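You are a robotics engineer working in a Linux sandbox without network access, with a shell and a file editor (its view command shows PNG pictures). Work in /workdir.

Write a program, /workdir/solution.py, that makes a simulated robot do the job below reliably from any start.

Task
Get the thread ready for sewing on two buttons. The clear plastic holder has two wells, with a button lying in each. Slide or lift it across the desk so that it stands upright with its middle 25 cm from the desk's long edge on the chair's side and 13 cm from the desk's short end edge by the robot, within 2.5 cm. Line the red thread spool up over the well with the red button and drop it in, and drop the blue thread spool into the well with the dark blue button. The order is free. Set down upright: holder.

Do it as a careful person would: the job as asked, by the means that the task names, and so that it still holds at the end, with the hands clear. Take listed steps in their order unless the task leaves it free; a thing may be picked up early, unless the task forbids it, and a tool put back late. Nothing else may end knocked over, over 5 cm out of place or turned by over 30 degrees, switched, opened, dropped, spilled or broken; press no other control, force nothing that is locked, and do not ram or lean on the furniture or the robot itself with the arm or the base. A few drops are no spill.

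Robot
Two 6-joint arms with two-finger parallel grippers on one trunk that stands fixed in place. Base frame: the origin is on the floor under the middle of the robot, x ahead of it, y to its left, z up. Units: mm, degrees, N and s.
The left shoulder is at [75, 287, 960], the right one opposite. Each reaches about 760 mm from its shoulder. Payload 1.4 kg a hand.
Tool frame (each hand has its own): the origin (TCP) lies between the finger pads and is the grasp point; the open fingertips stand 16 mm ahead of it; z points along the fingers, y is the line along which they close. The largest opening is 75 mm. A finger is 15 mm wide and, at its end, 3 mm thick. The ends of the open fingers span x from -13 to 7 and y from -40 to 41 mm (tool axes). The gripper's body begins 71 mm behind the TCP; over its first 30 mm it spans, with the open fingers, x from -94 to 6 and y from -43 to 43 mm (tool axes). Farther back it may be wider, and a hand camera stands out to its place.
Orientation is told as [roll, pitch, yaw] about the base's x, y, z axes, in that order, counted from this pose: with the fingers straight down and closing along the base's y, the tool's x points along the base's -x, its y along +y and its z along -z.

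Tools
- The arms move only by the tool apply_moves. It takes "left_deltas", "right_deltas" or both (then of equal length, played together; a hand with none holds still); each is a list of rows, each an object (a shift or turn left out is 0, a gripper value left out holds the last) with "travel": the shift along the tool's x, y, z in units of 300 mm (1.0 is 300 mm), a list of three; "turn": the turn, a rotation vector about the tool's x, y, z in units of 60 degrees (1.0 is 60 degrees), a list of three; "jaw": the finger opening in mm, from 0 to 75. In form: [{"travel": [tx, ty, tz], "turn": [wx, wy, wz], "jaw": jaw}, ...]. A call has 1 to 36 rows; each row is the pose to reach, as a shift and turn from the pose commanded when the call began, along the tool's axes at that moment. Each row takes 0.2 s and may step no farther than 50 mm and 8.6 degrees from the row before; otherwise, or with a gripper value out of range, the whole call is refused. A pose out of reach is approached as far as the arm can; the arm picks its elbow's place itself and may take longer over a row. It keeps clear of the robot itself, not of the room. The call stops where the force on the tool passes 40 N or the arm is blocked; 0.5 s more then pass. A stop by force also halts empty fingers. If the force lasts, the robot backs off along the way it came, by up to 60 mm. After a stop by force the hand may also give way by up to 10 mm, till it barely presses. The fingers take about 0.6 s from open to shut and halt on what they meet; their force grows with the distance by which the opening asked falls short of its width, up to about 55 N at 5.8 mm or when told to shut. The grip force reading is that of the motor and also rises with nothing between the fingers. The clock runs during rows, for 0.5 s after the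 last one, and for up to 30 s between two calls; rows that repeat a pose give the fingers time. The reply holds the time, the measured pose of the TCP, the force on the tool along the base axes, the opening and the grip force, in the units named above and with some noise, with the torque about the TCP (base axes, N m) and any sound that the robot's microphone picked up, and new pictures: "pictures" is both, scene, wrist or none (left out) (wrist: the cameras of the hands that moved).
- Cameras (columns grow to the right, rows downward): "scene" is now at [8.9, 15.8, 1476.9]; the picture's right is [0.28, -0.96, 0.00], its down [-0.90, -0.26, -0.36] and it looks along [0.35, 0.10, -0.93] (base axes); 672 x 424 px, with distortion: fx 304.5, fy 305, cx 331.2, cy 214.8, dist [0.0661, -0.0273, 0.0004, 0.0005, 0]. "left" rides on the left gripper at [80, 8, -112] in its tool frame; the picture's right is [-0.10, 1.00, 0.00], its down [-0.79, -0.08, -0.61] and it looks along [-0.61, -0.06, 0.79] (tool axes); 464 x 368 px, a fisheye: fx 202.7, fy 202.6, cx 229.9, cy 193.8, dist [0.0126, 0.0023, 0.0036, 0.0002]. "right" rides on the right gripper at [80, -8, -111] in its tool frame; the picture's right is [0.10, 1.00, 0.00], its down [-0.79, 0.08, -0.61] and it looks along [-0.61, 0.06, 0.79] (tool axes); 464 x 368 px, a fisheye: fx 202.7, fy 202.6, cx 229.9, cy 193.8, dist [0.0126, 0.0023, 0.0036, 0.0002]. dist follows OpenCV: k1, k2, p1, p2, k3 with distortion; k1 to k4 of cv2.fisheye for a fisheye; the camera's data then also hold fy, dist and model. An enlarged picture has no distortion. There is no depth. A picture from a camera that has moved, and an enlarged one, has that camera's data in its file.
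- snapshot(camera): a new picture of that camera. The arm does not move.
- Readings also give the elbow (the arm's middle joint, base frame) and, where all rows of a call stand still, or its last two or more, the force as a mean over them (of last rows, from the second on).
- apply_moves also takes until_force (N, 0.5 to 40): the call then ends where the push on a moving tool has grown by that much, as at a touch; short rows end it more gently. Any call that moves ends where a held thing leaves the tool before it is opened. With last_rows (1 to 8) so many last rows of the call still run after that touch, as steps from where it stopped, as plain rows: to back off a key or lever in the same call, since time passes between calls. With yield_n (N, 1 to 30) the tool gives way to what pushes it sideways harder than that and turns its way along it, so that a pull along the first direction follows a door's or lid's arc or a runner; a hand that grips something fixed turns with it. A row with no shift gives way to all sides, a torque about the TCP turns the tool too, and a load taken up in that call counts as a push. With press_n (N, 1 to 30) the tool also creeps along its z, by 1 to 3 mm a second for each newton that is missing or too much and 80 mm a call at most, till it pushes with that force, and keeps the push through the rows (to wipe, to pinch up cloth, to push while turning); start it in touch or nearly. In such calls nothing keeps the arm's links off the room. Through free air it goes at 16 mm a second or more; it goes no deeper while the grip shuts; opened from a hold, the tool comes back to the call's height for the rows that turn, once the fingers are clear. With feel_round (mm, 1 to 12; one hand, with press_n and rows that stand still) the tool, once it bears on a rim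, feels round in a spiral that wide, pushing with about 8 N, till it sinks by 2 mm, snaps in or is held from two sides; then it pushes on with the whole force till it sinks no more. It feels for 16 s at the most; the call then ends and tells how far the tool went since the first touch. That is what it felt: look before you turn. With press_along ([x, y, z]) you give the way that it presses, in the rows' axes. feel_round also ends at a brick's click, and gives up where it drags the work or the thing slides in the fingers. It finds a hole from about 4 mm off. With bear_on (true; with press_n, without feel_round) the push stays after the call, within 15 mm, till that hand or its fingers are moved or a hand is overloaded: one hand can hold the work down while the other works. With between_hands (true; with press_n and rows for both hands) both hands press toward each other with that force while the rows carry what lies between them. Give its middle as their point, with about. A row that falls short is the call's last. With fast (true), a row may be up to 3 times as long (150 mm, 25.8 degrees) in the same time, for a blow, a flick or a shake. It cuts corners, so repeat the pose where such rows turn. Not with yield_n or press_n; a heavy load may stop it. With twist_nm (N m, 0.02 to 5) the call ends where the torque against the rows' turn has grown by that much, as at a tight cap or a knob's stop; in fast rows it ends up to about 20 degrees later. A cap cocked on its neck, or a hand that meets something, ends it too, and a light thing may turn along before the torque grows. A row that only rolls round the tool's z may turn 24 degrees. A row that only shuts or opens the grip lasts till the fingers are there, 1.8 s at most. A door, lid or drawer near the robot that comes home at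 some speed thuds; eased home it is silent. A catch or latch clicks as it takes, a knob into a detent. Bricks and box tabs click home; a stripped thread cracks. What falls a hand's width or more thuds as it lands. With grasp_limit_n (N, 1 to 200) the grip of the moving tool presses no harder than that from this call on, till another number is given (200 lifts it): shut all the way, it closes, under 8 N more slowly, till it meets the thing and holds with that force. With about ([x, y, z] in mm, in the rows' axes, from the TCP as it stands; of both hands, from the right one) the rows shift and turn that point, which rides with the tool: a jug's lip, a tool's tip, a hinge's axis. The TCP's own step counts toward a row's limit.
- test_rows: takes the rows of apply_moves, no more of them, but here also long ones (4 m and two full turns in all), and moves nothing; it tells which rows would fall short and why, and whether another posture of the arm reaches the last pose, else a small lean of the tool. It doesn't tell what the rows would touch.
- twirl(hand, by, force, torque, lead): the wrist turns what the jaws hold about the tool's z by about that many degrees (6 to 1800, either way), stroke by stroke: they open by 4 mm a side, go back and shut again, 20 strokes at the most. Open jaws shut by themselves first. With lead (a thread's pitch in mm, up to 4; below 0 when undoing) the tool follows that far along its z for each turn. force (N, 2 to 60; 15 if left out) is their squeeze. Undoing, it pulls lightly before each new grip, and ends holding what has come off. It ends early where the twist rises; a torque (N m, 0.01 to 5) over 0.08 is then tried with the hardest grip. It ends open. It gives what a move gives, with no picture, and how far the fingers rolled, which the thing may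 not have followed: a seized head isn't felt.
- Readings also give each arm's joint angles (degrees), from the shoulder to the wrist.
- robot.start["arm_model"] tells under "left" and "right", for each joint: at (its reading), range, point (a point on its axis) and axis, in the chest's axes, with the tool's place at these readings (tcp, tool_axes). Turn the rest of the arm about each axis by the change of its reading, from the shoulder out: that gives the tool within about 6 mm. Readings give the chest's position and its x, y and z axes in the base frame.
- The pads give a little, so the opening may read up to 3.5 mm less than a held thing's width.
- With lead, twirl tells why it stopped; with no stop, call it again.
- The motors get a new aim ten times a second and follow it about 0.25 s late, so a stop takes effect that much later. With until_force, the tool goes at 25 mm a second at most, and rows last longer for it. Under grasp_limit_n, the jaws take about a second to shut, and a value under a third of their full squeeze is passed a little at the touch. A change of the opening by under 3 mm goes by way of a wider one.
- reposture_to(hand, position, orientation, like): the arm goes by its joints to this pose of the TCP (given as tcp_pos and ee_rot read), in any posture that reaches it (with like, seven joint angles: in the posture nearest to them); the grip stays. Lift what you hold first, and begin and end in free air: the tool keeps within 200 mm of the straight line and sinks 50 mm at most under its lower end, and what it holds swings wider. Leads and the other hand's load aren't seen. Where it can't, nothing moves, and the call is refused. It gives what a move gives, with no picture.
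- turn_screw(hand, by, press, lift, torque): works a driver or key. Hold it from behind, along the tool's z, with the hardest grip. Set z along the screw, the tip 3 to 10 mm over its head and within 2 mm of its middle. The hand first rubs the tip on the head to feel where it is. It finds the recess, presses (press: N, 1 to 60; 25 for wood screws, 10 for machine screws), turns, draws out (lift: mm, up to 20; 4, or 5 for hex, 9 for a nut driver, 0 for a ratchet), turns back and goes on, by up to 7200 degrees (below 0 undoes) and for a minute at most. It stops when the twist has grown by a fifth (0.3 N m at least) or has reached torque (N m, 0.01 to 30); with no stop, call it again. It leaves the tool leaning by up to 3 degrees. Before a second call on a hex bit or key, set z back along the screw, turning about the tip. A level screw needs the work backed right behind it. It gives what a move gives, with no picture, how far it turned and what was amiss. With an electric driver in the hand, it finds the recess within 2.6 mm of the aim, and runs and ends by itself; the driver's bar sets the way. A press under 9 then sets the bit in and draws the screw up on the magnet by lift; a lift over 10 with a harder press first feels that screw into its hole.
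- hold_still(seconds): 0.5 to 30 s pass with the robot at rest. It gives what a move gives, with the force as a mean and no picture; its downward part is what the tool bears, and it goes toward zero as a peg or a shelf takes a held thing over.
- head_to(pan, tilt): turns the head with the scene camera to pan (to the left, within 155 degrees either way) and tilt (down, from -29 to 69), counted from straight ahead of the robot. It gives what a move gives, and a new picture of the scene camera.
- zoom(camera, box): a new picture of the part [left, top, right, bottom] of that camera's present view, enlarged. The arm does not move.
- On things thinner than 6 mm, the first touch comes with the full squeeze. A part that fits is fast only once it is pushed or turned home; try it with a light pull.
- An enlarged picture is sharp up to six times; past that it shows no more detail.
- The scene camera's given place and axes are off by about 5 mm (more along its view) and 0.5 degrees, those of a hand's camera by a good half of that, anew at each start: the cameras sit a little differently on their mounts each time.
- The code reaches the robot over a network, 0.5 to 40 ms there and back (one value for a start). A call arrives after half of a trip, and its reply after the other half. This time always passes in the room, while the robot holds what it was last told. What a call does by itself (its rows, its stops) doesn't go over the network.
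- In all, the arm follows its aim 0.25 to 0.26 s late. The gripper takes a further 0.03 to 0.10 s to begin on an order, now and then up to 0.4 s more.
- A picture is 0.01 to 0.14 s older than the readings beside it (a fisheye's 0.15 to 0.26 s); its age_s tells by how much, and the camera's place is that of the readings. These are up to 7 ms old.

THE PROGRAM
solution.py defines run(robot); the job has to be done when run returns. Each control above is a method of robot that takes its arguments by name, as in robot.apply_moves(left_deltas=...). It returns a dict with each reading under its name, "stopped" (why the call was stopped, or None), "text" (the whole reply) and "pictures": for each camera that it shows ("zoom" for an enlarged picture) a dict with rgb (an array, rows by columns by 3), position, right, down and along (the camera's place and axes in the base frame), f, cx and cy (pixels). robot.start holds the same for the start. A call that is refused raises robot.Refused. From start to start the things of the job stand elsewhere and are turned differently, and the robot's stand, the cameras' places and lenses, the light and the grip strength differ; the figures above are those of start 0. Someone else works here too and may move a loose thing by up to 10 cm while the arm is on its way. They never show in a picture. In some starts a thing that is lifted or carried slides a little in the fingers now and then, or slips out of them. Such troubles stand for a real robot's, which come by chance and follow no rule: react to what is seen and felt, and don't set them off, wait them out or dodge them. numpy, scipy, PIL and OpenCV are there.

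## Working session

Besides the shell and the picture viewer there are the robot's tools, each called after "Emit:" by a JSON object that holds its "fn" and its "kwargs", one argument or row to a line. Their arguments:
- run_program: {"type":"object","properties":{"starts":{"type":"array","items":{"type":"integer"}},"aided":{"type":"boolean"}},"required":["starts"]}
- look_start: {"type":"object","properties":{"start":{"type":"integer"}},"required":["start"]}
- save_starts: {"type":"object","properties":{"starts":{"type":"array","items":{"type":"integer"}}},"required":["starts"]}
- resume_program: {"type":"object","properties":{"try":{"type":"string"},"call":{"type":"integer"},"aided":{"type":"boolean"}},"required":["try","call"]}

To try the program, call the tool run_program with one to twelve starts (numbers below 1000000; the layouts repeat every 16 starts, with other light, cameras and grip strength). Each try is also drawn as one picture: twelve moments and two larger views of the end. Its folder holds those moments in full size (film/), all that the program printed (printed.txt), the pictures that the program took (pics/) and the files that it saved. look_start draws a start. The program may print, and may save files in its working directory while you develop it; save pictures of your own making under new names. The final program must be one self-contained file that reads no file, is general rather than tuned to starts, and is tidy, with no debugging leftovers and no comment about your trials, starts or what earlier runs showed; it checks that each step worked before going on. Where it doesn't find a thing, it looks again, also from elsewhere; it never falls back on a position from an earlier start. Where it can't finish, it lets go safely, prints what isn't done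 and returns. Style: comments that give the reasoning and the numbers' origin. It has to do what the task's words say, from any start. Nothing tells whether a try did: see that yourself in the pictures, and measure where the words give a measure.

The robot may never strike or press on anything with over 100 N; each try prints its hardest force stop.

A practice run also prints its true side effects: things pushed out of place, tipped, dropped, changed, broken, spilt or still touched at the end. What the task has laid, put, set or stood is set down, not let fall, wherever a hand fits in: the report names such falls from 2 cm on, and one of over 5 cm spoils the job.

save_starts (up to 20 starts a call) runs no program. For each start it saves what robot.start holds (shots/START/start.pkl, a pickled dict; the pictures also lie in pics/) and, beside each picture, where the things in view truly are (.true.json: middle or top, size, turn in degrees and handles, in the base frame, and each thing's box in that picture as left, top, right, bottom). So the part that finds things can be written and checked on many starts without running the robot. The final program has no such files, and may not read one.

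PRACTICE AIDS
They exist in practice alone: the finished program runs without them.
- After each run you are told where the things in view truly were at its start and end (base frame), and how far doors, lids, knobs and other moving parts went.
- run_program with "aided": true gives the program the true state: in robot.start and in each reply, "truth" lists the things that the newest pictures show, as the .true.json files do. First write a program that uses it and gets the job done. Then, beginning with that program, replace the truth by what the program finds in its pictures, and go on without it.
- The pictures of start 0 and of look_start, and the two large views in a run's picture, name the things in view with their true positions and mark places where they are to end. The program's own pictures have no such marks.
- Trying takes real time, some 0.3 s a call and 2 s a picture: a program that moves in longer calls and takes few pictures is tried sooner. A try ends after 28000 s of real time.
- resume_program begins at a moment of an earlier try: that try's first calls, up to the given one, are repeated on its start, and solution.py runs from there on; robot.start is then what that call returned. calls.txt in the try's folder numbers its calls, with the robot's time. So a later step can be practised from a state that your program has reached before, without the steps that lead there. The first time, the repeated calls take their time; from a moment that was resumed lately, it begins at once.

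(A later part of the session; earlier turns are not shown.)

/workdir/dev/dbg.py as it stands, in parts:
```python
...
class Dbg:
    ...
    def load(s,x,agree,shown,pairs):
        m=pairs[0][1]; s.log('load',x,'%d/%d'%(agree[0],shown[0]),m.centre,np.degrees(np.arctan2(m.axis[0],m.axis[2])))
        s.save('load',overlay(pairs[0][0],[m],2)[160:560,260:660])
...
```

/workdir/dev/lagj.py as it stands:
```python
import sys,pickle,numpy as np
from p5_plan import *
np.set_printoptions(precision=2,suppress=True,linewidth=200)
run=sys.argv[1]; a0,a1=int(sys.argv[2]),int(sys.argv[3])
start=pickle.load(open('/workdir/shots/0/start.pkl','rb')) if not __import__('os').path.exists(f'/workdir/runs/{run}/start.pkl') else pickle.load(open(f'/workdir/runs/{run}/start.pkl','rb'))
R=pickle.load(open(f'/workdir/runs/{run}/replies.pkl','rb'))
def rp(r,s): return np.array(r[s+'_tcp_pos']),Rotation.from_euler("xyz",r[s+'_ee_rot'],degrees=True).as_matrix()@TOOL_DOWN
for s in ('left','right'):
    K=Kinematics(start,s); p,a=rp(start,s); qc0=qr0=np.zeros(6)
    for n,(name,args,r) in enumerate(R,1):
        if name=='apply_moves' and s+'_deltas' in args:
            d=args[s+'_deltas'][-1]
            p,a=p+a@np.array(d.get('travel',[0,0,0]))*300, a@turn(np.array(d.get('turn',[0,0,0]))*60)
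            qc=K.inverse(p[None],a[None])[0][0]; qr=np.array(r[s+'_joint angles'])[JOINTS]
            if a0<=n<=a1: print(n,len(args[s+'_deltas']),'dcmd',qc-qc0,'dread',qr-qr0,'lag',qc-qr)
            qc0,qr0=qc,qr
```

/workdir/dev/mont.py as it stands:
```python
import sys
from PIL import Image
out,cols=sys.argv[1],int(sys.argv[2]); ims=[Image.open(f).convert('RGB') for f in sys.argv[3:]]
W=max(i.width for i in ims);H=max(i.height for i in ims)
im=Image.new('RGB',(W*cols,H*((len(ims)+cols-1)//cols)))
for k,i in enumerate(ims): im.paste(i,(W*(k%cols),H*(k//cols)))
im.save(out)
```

```bash
cd /workdir/runs; c(){ grep -v -E "blob|in holder|holder search" $1/dbg.txt | awk -v a=$2 -v b=$3 '$1>=a && $1<=b' | cut -c1-${4:-190} | sed 's/  */ /g'; }; c 009_start2 38 58 230 | uniq -f2 | grep -v "^ 4[345]"; echo; c 009_start7 6 31;  echo; c 009_start7 146 162 | grep -v TRUTH;  c 009_start7 158 160 | grep TRUTH; python3 /workdir/dev/mont.py /tmp/m.png 3 009_start2/d0{47,52,57}_fix.jpg 009_start7/d1{49,5}*_load.jpg 009_start7/d160_load.jpg 2>&1 | tail -1; ls 009_start2/d0[45]* 009_start7/d1[456]*
```

```text
 38 74.4 survey desk [231.6 127. ] -45.32 holder [[252. 125.5] -45.70] red side -1 buttons [red blue] loaded {} spools [[red [175.4 248.5] 68.65] [blue [305.1 248.1] 66.50]] clutter 393
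 38 74.4 grasp l c2.4 h69 t-24 r-4 slack13 open48 [532.6 180.9 758.5]
 38 74.4 travel left [ 1.4 60.2 42.6 82.1 66.2 68.2] lean 0 spare 11.22
 42 88.3 TEXT [left hand out of reach, approached as far as the arm can: row 2 (row 2: joint 4 at its end (1 is at the shoulder); short by 7.0 mm and 2.0 degrees)]
 46 91.0 mount [-0.6 0.8 -0.6] [70.] [72.]
 46 91.0 fix l [ 2.2 5.2 -1.2] [ 0.2 1.2 -2.9] tgt [0.1 0.4 0.1 0.3] D30/34 S32/32 S31/32 H81/88 B20/20 B12/20
 46 91.0 grasp l c1.6 h69 t-24 r-4 slack24 open48 [532.7 181.4 758.5]
 50 101.5 fix l [ 2.3 6.1 -1.2] [ 0.7 -0.8 -4.2] tgt [-0. 0.1 -0.1 0.1] D19/22 S32/32 S31/32 H62/64 B20/20 B16/20
 50 101.5 grasp l c1.5 h69 t-24 r-4 slack26 open48 [532.7 181.4 758.5]
 52 107.0 TRUTH case h[497, 36, 787] y-45.0 t0 thread[460, 190, 750] y167.0 t90 thread[622, 85, 750] y-60.0 t90
 53 108.5 TRUTH case h[497, 36, 787] y-45.0 t0 thread[459, 190, 750] y167.0 t90 thread[622, 85, 750] y-60.0 t90
 57 114.7 fix l [ 2.2 6.2 -1. ] [ 0.8 0.5 -5.7] tgt [0. 0. 0. 0.] D13/13 S0/28 S32/32 H39/40 B20/20 B17/20
 57 114.7 TROUBLE the hand's camera doesn't show the thing where it was

 6 7.3 survey desk [220.7 136.1] -44.93 holder [[419.4 210.3] -44.02] red side -1 buttons [red blue] loaded {} spools [[red [183. 249.5] 69.19] [blue [312.8 248.8] 67.38]] clutter 378
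 6 7.3 grasp r c13.8 h46 t55 r0 slack9 open34 [671.2 -5.8 827.1]
 6 7.3 path [[631. -61.3 735. ] [489.5 51.6 735. ]]
 6 7.3 travel right [ 21.9 69.4 26.2 31.9 70.4 -14.4] lean 0 spare 32.00
 8 20.8 mount [0.7 1.9 0.1] [53.] [72.]
 8 20.8 fix r [ 0.2 -0. 0. ] [-5.6 2.2 -0.9] tgt [ 1.2 -0.1 -1.4 0. ] D9/9 S32/32 S32/32 H54/61 B9/9 B0/0
 8 20.8 grasp r c16.2 h45 t55 r0 slack6 open34 [672.5 -6.1 827.1]
 14 29.8 TROUBLE the right hand doesn't get where it is sent
 14 29.8 travel right [-25. 0. 90. 80. 90. -25.] lean 0 spare 10.90
 19 35.7 survey desk [220.7 136.1] -44.93 holder [[419.4 210.3] -44.02] red side -1 buttons [red blue] loaded {} spools [[red [183. 249.5] 69.20] [blue [312.8 248.8] 67.54]] clutter 380
 19 35.7 grasp l c14.8 h-44 t50 r0 slack18 open34 [624.6 -14.8 831.9]
 19 35.7 path [[631. -61.3 735. ] [489.5 51.6 735. ]]
 19 35.7 travel left [ 26.5 57.9 44.4 29. 76.7 -11.5] lean 0 spare 36.00
 22 47.5 mount [-1.2 -0.6 1.5] [66.] [72.]
 22 47.5 fix l [ 2.2 -1.6 -2.2] [-4.3 9.7 -1.1] tgt [ 1.2 -2.3 -0.6 0. ] D21/21 S0/0 S0/0 H60/67 B20/20 B20/20
 22 47.5 grasp l c14.8 h-45 t50 r0 slack13 open34 [625.8 -16.6 831.9]
 24 50.3 fix l [ 2.4 -1.7 -2.4] [-4.1 10. -1.1] tgt [-0.5 -0.8 -0.2 0. ] D21/21 S0/0 S0/0 H69/72 B20/20 B18/20
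 24 50.3 grasp l c14.6 h-45 t50 r0 slack13 open34 [625.3 -17.2 831.9]
 31 59.5 fix l [ 2.2 -1.9 -2.2] [-4.1 10.8 -1.5] tgt [0. 0.4 0. 0. ] D22/22 S0/0 S8/8 H72/73 B20/20 B14/20
 31 59.5 miss [-0.2 -0.6 -0.3] False

146 256.4 spool width 29.00 30.70
148 258.3 load [-0.8 -0.4 2.2 4.6 -0.5] 26/26 [-0.8 -0.4 12.7] 70.57
148 258.3 grasp l c1.0 h30 t71 r0 slack20 open44 [501.8 24.2 857.8]
149 260.9 travel left [ 47.6 43.7 75.9 32.7 157.5 60.2] lean 8 spare 3.99
151 266.3 load [-0.3 0.8 3.5 0.1 -0.3] 15/26 [-0.4 0.8 14. ] 66.06
151 266.3 fix l [ 3.2 3.1 -1.1] [-5.2 4.3 -1.4] tgt [ 0.7 -0.1 -0.3 0. ] D4/4 H46/57 B0/0
155 270.8 load [-0.1 0.7 3.3 -0.3 -0.2] 14/26 [-0.1 0.7 13.8] 65.71
155 270.8 fix l [ 3.4 2. -0.9] [-5.6 4.7 -3.4] tgt [ 0.7 -0.5 1.4 0. ] D6/6 H58/64 B3/4
160 278.6 load [ 0.3 0.4 2. -0.1 -0.1] 12/25 [ 0.2 0.4 12.6] 65.91
160 278.6 TROUBLE the blue spool doesn't show between the fingers as it should
161 280.6 travel left [ 0.5 61. 38.6 84.3 64.4 67.8] lean 8 spare 0.00
158 277.1 TRUTH case h[496, 44, 787] y-45.0 t0 thread[470, 65, 771] y66.0 t180 thread[511, 20, 860] y34.0 t175
159 278.6 TRUTH case h[496, 44, 787] y-45.0 t0 thread[470, 65, 771] y66.0 t180 thread[512, 22, 853] y34.0 t175
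FileNotFoundError: [Errno 2] No such file or directory: '009_start2/d047_fix.jpg'
009_start2/d046_fix.jpg
009_start2/d050_fix.jpg
009_start2/d057_fix.jpg
009_start7/d140_fix.jpg
009_start7/d145_fix.jpg
009_start7/d148_load.jpg
009_start7/d151_fix.jpg
009_start7/d151_load.jpg
009_start7/d155_fix.jpg
009_start7/d155_load.jpg
009_start7/d160_load.jpg
009_start7/d166_survey.jpg
009_start7/d167_load.jpg
```

```bash
cd /workdir/runs; python3 /workdir/dev/mont.py /tmp/m.png 3 009_start2/d05{0,7}_fix.jpg 009_start7/d008_fix.jpg 009_start7/d1{48,51,60}_load.jpg; cd ../dev; python3 lagj.py 009_start7 7 14; python3 lagj.py 009_start2 39 56 | cut -c1-200; python3 -c "
import pickle; s=pickle.load(open('/workdir/runs/009_start2/start.pkl','rb')); print(s['arm_model']['left']['range'])
R=pickle.load(open('/workdir/runs/009_start7/replies.pkl','rb'))
for i in range(6,14): print(i+1,R[i][2].get('right_tcp_pos'),R[i][2].get('right_force'),R[i][2].get('right_joint angles'))"
```

```text
7 21 dcmd [ 46.85  69.43 -63.85 -48.08 -19.57  10.58] dread [ 46.7  68.6 -63.8 -48.2 -19.   10.3] lag [-0.15  0.73 -0.45  0.22 -0.67  0.08]
9 6 dcmd [-0.26  2.09  4.8  -6.2   1.33  0.95] dread [-0.2  2.7  3.1 -4.7  0.3  0.6] lag [-0.21  0.12  1.25 -1.28  0.37  0.44]
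10 2 dcmd [-0.07 -1.38  0.97 -1.11  0.23  0.18] dread [-0.1 -0.7  4.6 -3.4  0.2  0.5] lag [-0.18 -0.56 -2.37  1.01  0.39  0.12]
11 5 dcmd [-0.04  0.94 -3.81  2.44 -0.43 -0.73] dread [ 0.  -0.2 -4.4  2.6  0.  -0.3] lag [-0.22  0.59 -1.79  0.85 -0.03 -0.31]
12 5 dcmd [-0.02  0.31  2.83 -1.22  0.05 -0.07] dread [-0.1  0.7  0.7  0.   0.  -0.1] lag [-0.14  0.2   0.34 -0.37  0.02 -0.28]
13 2 dcmd [ 0.23 -1.24  0.47 -0.49 -0.    0.34] dread [ 0.1 -0.3  0.8 -1.   0.   0.1] lag [-0.01 -0.75  0.01  0.14  0.02 -0.04]
14 2 dcmd [ 0.01 -0.09 -1.3   0.95  0.04  0.  ] dread [ 0.   0.1 -3.1  1.9  0.  -0.1] lag [-0.   -0.94  1.81 -0.8   0.06  0.06]
39 16 dcmd [ 26.43  60.16 -47.34   2.12 -23.83  93.17] dread [ 26.2  58.5 -45.3  -4.5 -23.5  92.5] lag [ 0.03  1.06 -1.74  6.63 -0.33  0.26]
40 8 dcmd [ 0.01  0.7  -0.3   0.2  -0.16  0.21] dread [ 0.   1.2 -1.8 -0.1 -0.2  0.1] lag [ 0.03  0.56 -0.24  6.93 -0.3   0.37]
41 6 dcmd [ 0.02 -1.18  0.47  6.61 -0.07  0.08] dread [ 0.  -0.6  2.3  0.9 -0.1  0.5] lag [ 0.06 -0.02 -2.08 12.63 -0.27 -0.05]
42 5 dcmd [-0.04  1.06 -2.26  5.86 -0.04 -0.53] dread [-0.1 -0.1  0.6  0.   0.1  0. ] lag [ 0.12  1.13 -4.93 18.5  -0.4  -0.58]
43 5 dcmd [ 0.06  0.58 -2.86  5.89 -0.12 -0.36] dread [ 0.1 -0.3  0.5  0.3 -0.1  0. ] lag [ 0.08  2.01 -8.29 24.08 -0.43 -0.94]
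44 5 dcmd [-0.06  0.79 -3.24  5.4  -0.06 -0.31] dread [ 0.1 -1.2  1.7  0.5  0.   0. ] lag [ -0.08   4.   -13.23  28.99  -0.49  -1.26]
45 2 dcmd [-0.08  2.07 -5.06  5.12 -0.09 -0.42] dread [-0.1 -0.6  1.2  0.1 -0.3  0. ] lag [ -0.06   6.67 -19.49  34.    -0.28  -1.68]
47 14 dcmd [ -0.36  -8.02  33.1  -51.68  -1.8    2.6 ] dread [ -0.2   0.6  14.7 -32.6  -1.1   2.3] lag [-0.22 -1.95 -1.1  14.92 -0.98 -1.38]
48 8 dcmd [-0.14 -1.52 -0.63 15.11 -0.84 -1.73] dread [-0.2 -0.5  0.5 13.9 -1.2 -1.3] lag [-0.16 -2.97 -2.23 16.13 -0.62 -1.81]
49 5 dcmd [-0.02 -0.93 -1.3   1.3   1.2  -0.5 ] dread [ 0.1 -1.6  0.2  0.6  0.6 -0.3] lag [-0.28 -2.3  -3.73 16.83 -0.02 -2.01]
51 9 dcmd [  0.03   6.11   4.56 -22.27  -0.47   1.14] dread [ -0.1   8.4  -3.6 -17.2   0.1   0.5] lag [-0.15 -4.59  4.43 11.76 -0.59 -1.37]
52 8 dcmd [-0.11 -5.09  4.75 11.95 -0.34 -0.91] dread [-0.1 -4.7  8.   8.5 -0.5 -0.4] lag [-0.16 -4.99  1.18 15.2  -0.43 -1.88]
53 5 dcmd [-0.01 -0.5  -4.14  3.31  0.68 -0.51] dread [ 0.  -1.6 -1.8  3.1  0.4 -0.3] lag [-0.17 -3.89 -1.16 15.41 -0.15 -2.09]
54 6 dcmd [-0.    5.35 -1.27  0.25 -0.34 -0.18] dread [ 0.   5.2 -5.5  2.2  0.  -0.2] lag [-0.17 -3.75  3.07 13.46 -0.49 -2.07]
55 9 dcmd [ -0.08  -4.23   4.42 -15.26  -0.2    1.88] dread [ -0.1  -2.8   5.2 -15.4  -0.1   1. ] lag [-0.16 -5.18  2.28 13.61 -0.59 -1.19]
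56 8 dcmd [ 0.28 -1.36 -3.15 13.23 -0.16 -0.97] dread [ 0.3 -3.   0.6 11.  -0.1 -0.2] lag [-0.18 -3.54 -1.47 15.83 -0.65 -1.96]
[[-148.0, 173.0], [-88.0, 118.0], [0.0, 0.0], [2.0, 175.0], [-88.0, 88.0], [2.0, 178.0], [-118.0, 118.0]]
7 [671.8, -5.7, 917.4] [-3.1, -1.4, 0.1] [22.0, 68.7, 0.0, 26.6, 31.7, 71.1, -14.5]
8 None None None
9 [676.2, -7.7, 877.2] [-2.1, -0.9, 0.9] [21.8, 71.4, 0.0, 29.7, 27.0, 71.4, -13.9]
10 [674.2, -9.2, 861.5] [6.8, 2.5, -2.3] [21.7, 70.7, 0.0, 34.3, 23.6, 71.6, -13.4]
11 [679.7, -7.3, 888.4] [-4.0, -1.9, -0.7] [21.7, 70.5, 0.0, 29.9, 26.2, 71.6, -13.7]
12 [677.5, -9.1, 875.8] [-13.8, -5.4, 1.0] [21.6, 71.2, 0.0, 30.6, 26.2, 71.6, -13.8]
13 [678.3, -8.3, 876.0] [-0.4, -1.2, -0.2] [21.7, 70.9, 0.0, 31.4, 25.2, 71.6, -13.7]
14 [680.4, -6.7, 891.9] [2.8, 1.4, -0.4] [21.7, 71.0, 0.0, 28.3, 27.1, 71.6, -13.8]
```

View /tmp/m.png

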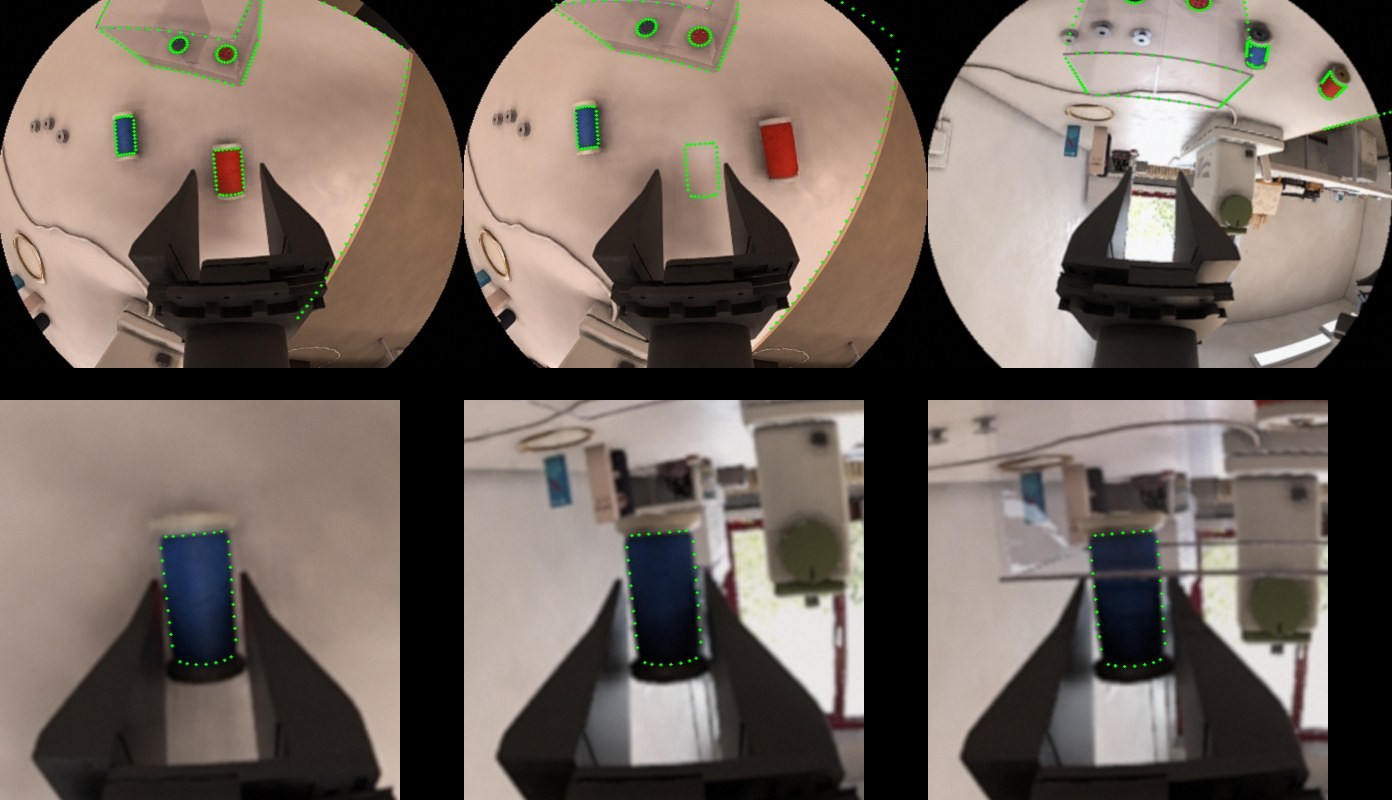

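```bash
cd /workdir/dev && ls && wc -l p*.py && cat p1_base.py && cat p6_arm.py
```

```text
SHOTS
__pycache__
build.py
dbg.py
ed.py
kin.py
lagfit.py
lagj.py
lagm.py
lib0.py
mock.py
mont.py
old
ov.py
p1_base.py
p2_view.py
p3_things.py
p4_fit.py
p5_plan.py
p6_arm.py
p7_job.py
plot.py
t1.py
t2.py
t3.py
t4.py
t5.py
t6.py
t7.py
t8.py
t9.py
viz.py
   58 p1_base.py
   91 p2_view.py
  189 p3_things.py
  193 p4_fit.py
  368 p5_plan.py
  344 p6_arm.py
  449 p7_job.py
   13 plot.py
 1705 total
import copy

import cv2
import numpy as np
from scipy import ndimage
from scipy.optimize import least_squares
from scipy.spatial import cKDTree
from scipy.spatial.transform import Rotation, Slerp

# ---------------------------------------------------------------- sizes (mm)
DESK_Z = 735.0                  # height of the desk top over the floor
GOAL_UV = np.array([250.0, 130.0])   # from the long edge and the end edge, as the task says
WALL_U = 730.0                  # the wall stands behind the desk's 75 cm depth
MACHINE_V = 450.0               # the sewing machine begins 47 cm from the end edge
HOLDER_L, HOLDER_W, HOLDER_H = 118.0, 66.0, 105.0
RIM_Z = DESK_Z + HOLDER_H
WELL_OFFSET = 29.5              # from the holder's middle to a well's middle
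WELL_HALF = np.array([26.5, 30.0])   # a well is 53 x 60 inside
BUTTON_R, BUTTON_Z = 10.6, DESK_Z + 6.5   # a 22 x 4 button on the 4 mm floor of a well
SPOOL_R, SPOOL_HALF = 15.0, 28.0     # a spool is 30 x 56 over its flanges
THREAD_R = {"red": 14.3, "blue": 11.9}    # the coloured part, as the cameras show it
THREAD_HALF = 22.6
COLOURS = ("red", "blue")
UP = np.array([0.0, 0.0, 1.0])


# ---------------------------------------------------------------- geometry
def turn(vector):
    """Rotation matrix of a rotation vector in degrees."""
    return Rotation.from_rotvec(np.radians(vector)).as_matrix()


def turn_of(matrix):
    """Rotation vector, in degrees, of a rotation matrix."""
    return np.degrees(Rotation.from_matrix(matrix).as_rotvec())


def direction(yaw):
    return np.array([np.cos(np.radians(yaw)), np.sin(np.radians(yaw)), 0.0])


def unit(v):
    return v / np.linalg.norm(v, axis=-1, keepdims=True)


def wrap(angle, period=360.0):
    return (angle + period / 2) % period - period / 2


def at_height(xy, z):
    return np.array([xy[0], xy[1], z], float)


def sample(image, uv):
    """Bilinear values of an image at pixel places (..., 2)."""
    flat = np.reshape(uv, (-1, 2))
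    values = ndimage.map_coordinates(image, [flat[:, 1], flat[:, 0]], order=1, mode="nearest")
    return values.reshape(np.shape(uv)[:-1])
from p5_plan import *
from dbg import *
#--8<--
# ---------------------------------------------------------------- moving an arm
class Trouble(Exception):
    """A step didn't go as planned; the job goes on from a new look at the desk."""


class Link:
    """The robot's controls, with the latest readings kept."""

    def __init__(self, robot):
        self.robot, self.readings = robot, robot.start

    def call(self, name, **arguments):
        try:
            reply = getattr(self.robot, name)(**arguments)
        except self.robot.Refused as refusal:
            raise Trouble(f"{name} was refused: {refusal}") from refusal
        D.reply(name, arguments, reply)  #DBG
        if "left_tcp_pos" in reply:
            self.readings = reply
        return reply


FRICTION = np.array([0.1, 0.7, 0.3, 0.2, 0.2, 0.3])     # degrees by which each joint trails its aim, as a rule
CLEARANCE = 25.0    # on long ways: 10 mm for the readings' error, 10 for the joints' lag, 5 to spare


class Arm:
    """There are three poses of a hand. The commanded one (aim) leads the read one by up to 15 mm
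    of friction. The read one is up to 10 mm and 6 degrees off the true one; that error is measured
    with the hand's camera. The poses that go in and out of the methods here are true ones."""

    def __init__(self, link, side):
        self.link, self.side = link, side
        self.kinematics = Kinematics(link.robot.start, side)
        self.aim = self.read_pose()
        self.leads = np.array([-FRICTION, FRICTION])    # for a joint that turns back, and on; learnt as it goes
        self.error = np.zeros(6)    # turn (degrees) and shift (mm) from the read hand to the true one
        self.sighted = None         # the read pose at which that error was measured
        self.mount = None           # how far the camera sits from its stated place, in the tool frame
        self.hold = None            # the Hold on a spool, if there is one
        self.unlucky = []           # the hand's axes where a step has failed
        self.parked = None

    def reading(self, name):
        return self.link.readings[f"{self.side}_{name}"]

    def joints(self, pose=None):
        place, axes = pose or self.read_pose()
        return self.kinematics.inverse(place[None], axes[None])[0][0]

    def read_pose(self):
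        axes = Rotation.from_euler("xyz", self.reading("ee_rot"), degrees=True).as_matrix() @ TOOL_DOWN
        return np.array(self.reading("tcp_pos")), axes

    def pose(self, change=0.0):
        error = self.error + change
        place, axes = self.read_pose()
        return place + error[3:], turn(error[:3]) @ axes

    def doubt(self):
        """How far the error may have changed since it was measured; it changes with the posture."""
        share = 1.0
        if self.sighted is not None:
            place, axes = self.read_pose()
            way = np.linalg.norm(place - self.sighted[0]) + 3 * np.linalg.norm(turn_of(axes @ self.sighted[1].T))
            share = min(1.0, 0.15 + way / 300)
        return share * np.array([4.0, 4.0, 4.0, 8.0, 8.0, 8.0])

    def solve(self, places, axes):
        return self.kinematics.inverse(places - self.error[3:], turn(-self.error[:3]) @ axes)

    def reachable(self, places, axes):
        """Those of the places, in their order, that the hand reaches with these axes."""
        return places[self.solve(places, np.tile(axes, (len(places), 1, 1)))[1] > 1]

    def follow(self, places, axes, pace, jaw=None):
        """Lead the aim through these poses, easing in and out.
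        At pace 1 a row is 40 mm or 7 degrees, four fifths of what is allowed."""
        places, turns = np.array([self.aim[0], *places]), Rotation.from_matrix([self.aim[1], *axes])
        steps = np.maximum(np.linalg.norm(np.diff(places, axis=0), axis=1) / 40,
                           np.degrees((turns[:-1].inv() * turns[1:]).magnitude()) / 7) / pace
        length = np.r_[0, np.cumsum(steps + 1e-6)]
        count = int(np.ceil(length[-1])) + (length[-1] > 1) * 2
        strides = np.minimum(np.minimum(np.arange(1, count + 1), np.arange(count, 0, -1)), 3.0)
        marks = np.minimum(np.cumsum(strides) / strides.sum() * length[-1], length[-1])
        places = np.array([np.interp(marks, length, c) for c in places.T]).T
        poses = list(zip(places, Slerp(length, turns)(marks).as_matrix()))
        self.parked = None
        while poses:
            part, poses, (origin, frame) = poses[:35], poses[35:], self.aim
            rows = [{"travel": list(frame.T @ (place - origin) / 300), "turn": list(turn_of(frame.T @ turned) / 60),
                     **({} if jaw is None else {"jaw": jaw})} for place, turned in part]
            # One row more at rest, since the arm follows a quarter of a second late.
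            stopped = self.link.call("apply_moves", **{f"{self.side}_deltas": rows + rows[-1:]})["stopped"]
            self.aim = self.read_pose() if stopped else part[-1]
            D.moved(self)  #DBG
            if stopped:
                raise Trouble(f"the {self.side} arm stopped: {stopped}")

    def move(self, place, axes, pace, insist=False, learn=True, jaw=None):
        """Go straight to a pose, each joint being aimed as far beyond it as it is known to trail.
        To insist is to keep any larger lead that a joint has gathered by sticking.
        Gives by how many mm the aim ends lower than friction explains."""
        start, goal = self.joints(), self.solve(place[None], axes[None])[0][0]
        way, (back, on) = goal - start, self.leads
        usual = (on + back) / 2 + (on - back) / 2 * np.tanh(way / 0.3)
        lead = self.joints(self.aim) - start
        lead = np.where(insist & ((lead - usual) * way > 0), lead, usual)
        self.follow(*self.kinematics.forward(np.array([start + lead, goal + lead]))[:2], pace, jaw)
        reached = self.joints()
        if learn:
            turned = np.array([reached - start < -1, reached - start > 1])
            self.leads += 0.25 * turned * np.clip(goal + lead - reached - self.leads, -1, 1)
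        return self.kinematics.forward((reached + usual)[None])[0][0, 2] - self.aim[0][2]

    def settle(self, place, axes, tolerance, pace=0.4, jaw=None):
        """In free air: the soft joints stop some mm off; ask for the rest till the readings agree."""
        for attempt in range(6):
            now, axes_now = self.pose()
            if np.linalg.norm(place - now) < tolerance and np.linalg.norm(turn_of(axes @ axes_now.T)) < 1.8:
                return
            self.move(place, axes, pace, attempt > 0, jaw=jaw)
        if np.linalg.norm(place - self.pose()[0]) > 12:
            raise Trouble(f"the {self.side} hand doesn't get where it is sent")

    def lower(self, place, axes, back, stride, beyond=0.0):
        """Go down along -back to a pose, or so far beyond it, unless something bears the hand
        before that; tells whether it does. Friction hides a light touch from the force reading,
        but the hand then falls behind its aim. The arm gives about 2 mm a newton, and its joints
        stick by up to 7 mm at random: so much is a touch where one is due, twice that elsewhere."""
        for attempt in range(20):
            height = (self.pose()[0] - place) @ back
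            if height + beyond < 1.5:
                break
            step = min(height + beyond, stride)
            push = self.move(place + (height - step) * back, axes, 0.2, attempt > 0, False)
            sunk = height - (self.pose()[0] - place) @ back
            D.pushes.append((D.n, height, step, sunk, push))  #DBG
            if sunk < 0.5 * step and push > (7 if height - sunk < 9 else 14):
                self.follow([self.aim[0] + (push - 2) * UP], [self.aim[1]], 0.2)
                D.log("touch", self.side, "height", height - sunk)  #DBG
                return True
        return False

    def grip(self, opening, force=None):
        """Open or shut the fingers and give the opening that they reach."""
        options = {} if force is None else {"grasp_limit_n": force}
        self.link.call("apply_moves", **{f"{self.side}_deltas": [{"jaw": opening}] * 3}, **options)
        return self.reading("width")

    def outline(self):
        """Points on the fingers and on what they hold, in the tool frame."""
        points = finger_points(self.reading("width"))
        return points if self.hold is None else np.vstack([points, self.hold.spool.hull()])

    def rise(self, level):
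        """Straight up, as far as the arm can, till fingers and load are over this level."""
        place, axes = self.pose()
        height = level - (place + self.outline() @ axes.T)[:, 2].min()
        places = self.reachable(place + np.outer(np.arange(height, 5, -10), UP), axes)
        if len(places):
            self.settle(places[0], axes, 7.0, 0.5)

    def travel(self, goal, world, pace, jaw=None):
        """Go to these joint angles, leaning the shoulder back on the way as far as it takes to
        clear things. Near the two ends, what room there is there has to do."""
        t = np.linspace(0, 1, 61)[:, None]
        best = (-np.inf, None)
        for lean in (0, 4, 8, 12, 17, 23, 30, 40):
            q = self.joints() + t * (goal - self.joints())
            q[:, 1:2] -= lean * np.minimum(1, 4 * np.minimum(t, 1 - t))
            spare = 0.0 if world is None else self.room_to_spare(world, q)
            if spare > best[0] + 1:
                best = (spare, q)
            if spare > -2:
                break
        spare, q = best
        D.log("travel", self.side, goal, "lean", lean, "spare", spare)  #DBG
        if spare < -12:
            raise Trouble(f"there is no free way for the {self.side} arm")
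        self.follow(*self.kinematics.forward(q[1:] + self.leads.mean(0))[:2], pace, jaw)
        if np.linalg.norm(self.aim[0] - self.read_pose()[0]) > 30:     # no friction: the robot has cut the aim short
            self.aim = self.read_pose()

    def room_to_spare(self, world, q):
        """The least room over what is wanted along a way. Fingers and load also stay over the
        height of the holder's rim, since someone may have moved the holder meanwhile."""
        places, axes, joints = self.kinematics.forward(q)
        places, axes = places + self.error[3:], turn(self.error[:3]) @ axes
        points = placed(places, axes, self.outline())
        way = np.r_[0, np.cumsum(np.linalg.norm(np.diff(places, axis=0), axis=1))]
        spares = []
        for gaps in (np.minimum(world.gap(points).min(1), world.body_gap(places, axes, joints)),
                     points[..., 2].min(1) - RIM_Z + 10):
            wanted = np.minimum(CLEARANCE, np.minimum(gaps[0] + 0.15 * way, gaps[-1] + 0.15 * (way[-1] - way)))
            spares.append((gaps - wanted).min())
        return min(spares[0], max(spares[1], -11))

    def travel_to(self, place, axes, world, pace=0.9, jaw=None):
        self.rise(RIM_Z + CLEARANCE)
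        if np.linalg.norm(turn_of(axes @ self.pose()[1].T)) > 45:
            self.error = self.error / 2     # play in the wrist falls to the other side as the hand turns
        q, slack = self.solve(place[None], axes[None])
        if slack[0] < -3:
            raise Trouble(f"the place is out of the {self.side} arm's reach")
        self.travel(q[0], world, pace, jaw)

    def park(self, world, swing=25):
        """Hand up and drawn in at the robot's side, out of the head camera's view of the desk."""
        if self.parked != swing:
            self.rise(RIM_Z + CLEARANCE + 10)
            self.travel(np.array([-swing, 0, 90, 80, 90, -swing], float), world, 0.9)
            self.parked = swing

    def look(self):
        """A picture of the hand's camera, with the camera placed in the tool frame."""
        view = View(self.link.call("snapshot", camera=self.side)["pictures"][self.side])
        place, axes = self.read_pose()
        view, fingers = view.shifted(axes.T, -axes.T @ place), Fingers(self.reading("width"))
        if self.mount is None and self.reading("width") > 25 and self.hold is None:
            shift, agree, shown = fit_edges(lambda x: [(view.shifted(np.eye(3), x), fingers)],
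                                            np.zeros(3), [3, 3, 3], (9, 6, 4, 3))
            D.log("mount", shift, agree, shown)  #DBG
            self.mount = shift if agree[0] > 0.65 * shown[0] else None
        if self.mount is not None:
            view = view.shifted(np.eye(3), self.mount)
        view.hidden = fingers.cover(view)
        return view


class Hold:
    """A spool in the fingers, in the tool frame; its axis points to the end that sticks out."""

    def __init__(self, grasp, taken, width):
        place, axes = grasp.arm.pose()
        self.grasp = Grasp(grasp.arm, grasp.cost, place, axes, grasp.back, grasp.opening)
        self.taken, self.width = taken, width   # the spool as it lay on the desk, and the fingers' opening
        # Shutting has centred the spool and squared it to the pads.
        axis = axes.T @ taken.axis
        axis *= [0, 1, 0] if abs(axis[1]) > 0.7 else [1, 0, 1]
        self.first = Spool(taken.colour, axes.T @ (taken.centre - place) * [1, 0, 1], axis * np.sign(axis[2] + 1e-6))
        self.spool = self.first
        self.tries = 0      # how often it has been brought to its well again

    def lasts(self):
        return abs(self.grasp.arm.reading("width") - self.width) < 8

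    def check(self, view):
        """Fit the spool anew, since it may slide and swing in the plane of the pads, and mask it."""
        def build(x):
            first = self.first
            return [(view, Spool(first.colour, first.centre + x[:3], turn([0, x[3], 0]) @ first.axis, 1 + x[4] / 100))]

        last = np.r_[self.spool.centre - self.first.centre,
                     np.degrees(angle_about(np.array([0, 1, 0]), self.first.axis, self.spool.axis)), 0]
        fits = [fit_edges(build, last + step, [6, 1, 6, 10, 2], (12, 8, 5, 3, 3))
                for step in ([0] * 5, [0, 0, 0, 20, 0], [0, 0, 0, -20, 0], [8, 0, 5, 0, 0], [-8, 0, -5, 0, 0])]
        x, agree, shown = max(fits, key=lambda fit: fit[1][0] - abs(fit[0][3]) / 10)
        D.load(x, agree, shown, build(x))  #DBG
        if not self.lasts() or agree[0] < max(8, 0.5 * shown[0]):
            raise Trouble(f"the {self.first.colour} spool doesn't show between the fingers as it should")
        self.spool = build(x)[0][1]
        outline = cv2.convexHull(np.round(view.project(self.spool.hull())).astype(np.int32))
        cv2.fillPoly(view.hidden, [outline], 1.0)


# ---------------------------------------------------------------- where the hand truly is
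def rough_matches(view, things, targets):
    """Sets of (point, pixel) that may bring a guess of the camera's pose within the few pixels from
    which edges can be followed. An error of 6 degrees and 10 mm at 150 mm makes 35 px."""
    blobs = {colour: find_blobs(view, colour) for colour in COLOURS}
    own, others = [], []
    for thing in things:
        if isinstance(thing, (Spool, Button)) and view.inside(view.project(thing.centre), 0):
            low, high = (250, 1700) if isinstance(thing, Spool) else (40, 600)
            pixels = [blob.uv for blob in blobs[thing.colour]
                      if low < blob.area(thing.centre) < high and sample(view.hidden, blob.uv) < 0.5]
            misses = [np.linalg.norm(uv - view.project(thing.centre)) for uv in pixels]
            if min(misses, default=99) < 50:
                (own if thing in targets else others).append((thing.centre, pixels[np.argmin(misses)]))
    sets = [own + others, own, others] if own and others else [own + others]
    holder = targets[0]
    if isinstance(holder, Holder):      # the best places for its outline, shifted across the line of sight
        middle = holder.point([0, 0, 0.75 * HOLDER_H])
        side = across(middle, view.position, view.axes[1])
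        offsets = np.arange(-40, 41, 2.5) / view.px_per_mm(middle)
        shifts = np.stack(np.meshgrid(offsets, offsets), -1) @ [side, across(middle, view.position, side)]
        score = holder_score(view, holder, shifts.reshape(-1, 3)).reshape(shifts.shape[:2])
        peaks = score == ndimage.maximum_filter(score, 5)
        sets += [[(middle, view.project(middle + shift))] for shift in shifts[peaks][np.argsort(-score[peaks])[:4]]]
    return [matches for matches in sets if matches]


def locate_hand(arm, world, target, view):
    """Fit the hand's pose so that desk edges, holder, buttons and spools lie where its camera
    shows them. The target of the next step may lie some mm off its known place and is fitted too.
    Gives the target as now seen, the view in the base frame, and whether a thing is amiss in it."""
    D.before(arm, world, target, view)  #DBG
    groups = [[world.desk], *[[spool] for spool in world.spools.values()]]
    groups += [[world.holder, *world.buttons.values()]] if world.holder else []
    things = [(k, thing) for k, group in enumerate(groups) for thing in group]
    own = next(i for i, (_, thing) in enumerate(things) if thing is target)
    group_of = np.array([k for k, _ in things])
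    # Each group has a shift, a turn and a size. The head camera places things within about
    # 1.5 mm of each other.
    sigma = np.tile([1.5, 1.5, 1.5, 2.5], (len(groups), 1))
    sigma[group_of[own], :3] = 4, 4, 2.5
    sigma[0, :3] = 1.5, 1.5, 0.3
    sigma = np.r_[arm.doubt(), sigma.ravel()]

    def camera(x):
        place, axes = arm.pose(x[:6])
        return view.shifted(axes, place)

    def build(x):
        seen = camera(x)
        return [(seen, thing.moved(x[6 + 4 * k:10 + 4 * k])) for k, thing in things]

    starts = []
    for matches in rough_matches(camera(np.zeros(6)), [thing for _, thing in things], groups[group_of[own]]):
        points, pixels = np.array([m[0] for m in matches]), np.array([m[1] for m in matches])
        starts.append(least_squares(lambda x: np.r_[(camera(x).project(points) - pixels).ravel() / 3, x / sigma[:6]],
                                    np.zeros(6), loss="soft_l1").x)
    starts.insert(1, np.zeros(6))
    best = (-np.inf,)
    for start in starts:
        x, agree, shown = fit_edges(build, np.r_[start, np.zeros(len(sigma) - 6)], sigma, (10, 7, 5, 3, 3))
        scores = agree / np.maximum(shown, 1) * np.minimum(agree, 30)
        score = scores.sum() + scores[own] - np.sum((x / sigma) ** 2) / 3
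        best = max(best, (score, x, agree, shown), key=lambda fit: fit[0])
        if np.all(agree >= 0.7 * shown) and agree[own] > 0.8 * shown[own] and np.all(np.abs(x) < 2.5 * sigma):
            break
    _, x, agree, shown = best
    D.fix(arm, x, agree, shown, build(x), group_of[own])  #DBG
    error = arm.error + x[:6]
    if agree[own] < max(14, 0.55 * shown[own]) or np.abs(error[:3]).max() > 12 or np.abs(error[3:]).max() > 30:
        raise Trouble("the hand's camera doesn't show the thing where it was")
    seen, step = camera(x), x[6 + 4 * group_of[own]:][:3]
    arm.error, arm.sighted = error, arm.read_pose()
    agree, shown = np.bincount(group_of, agree)[1:], np.bincount(group_of, shown)[1:]
    return target.moved(step), seen, bool(np.any((shown > 22) & (agree < 0.25 * shown)))
```

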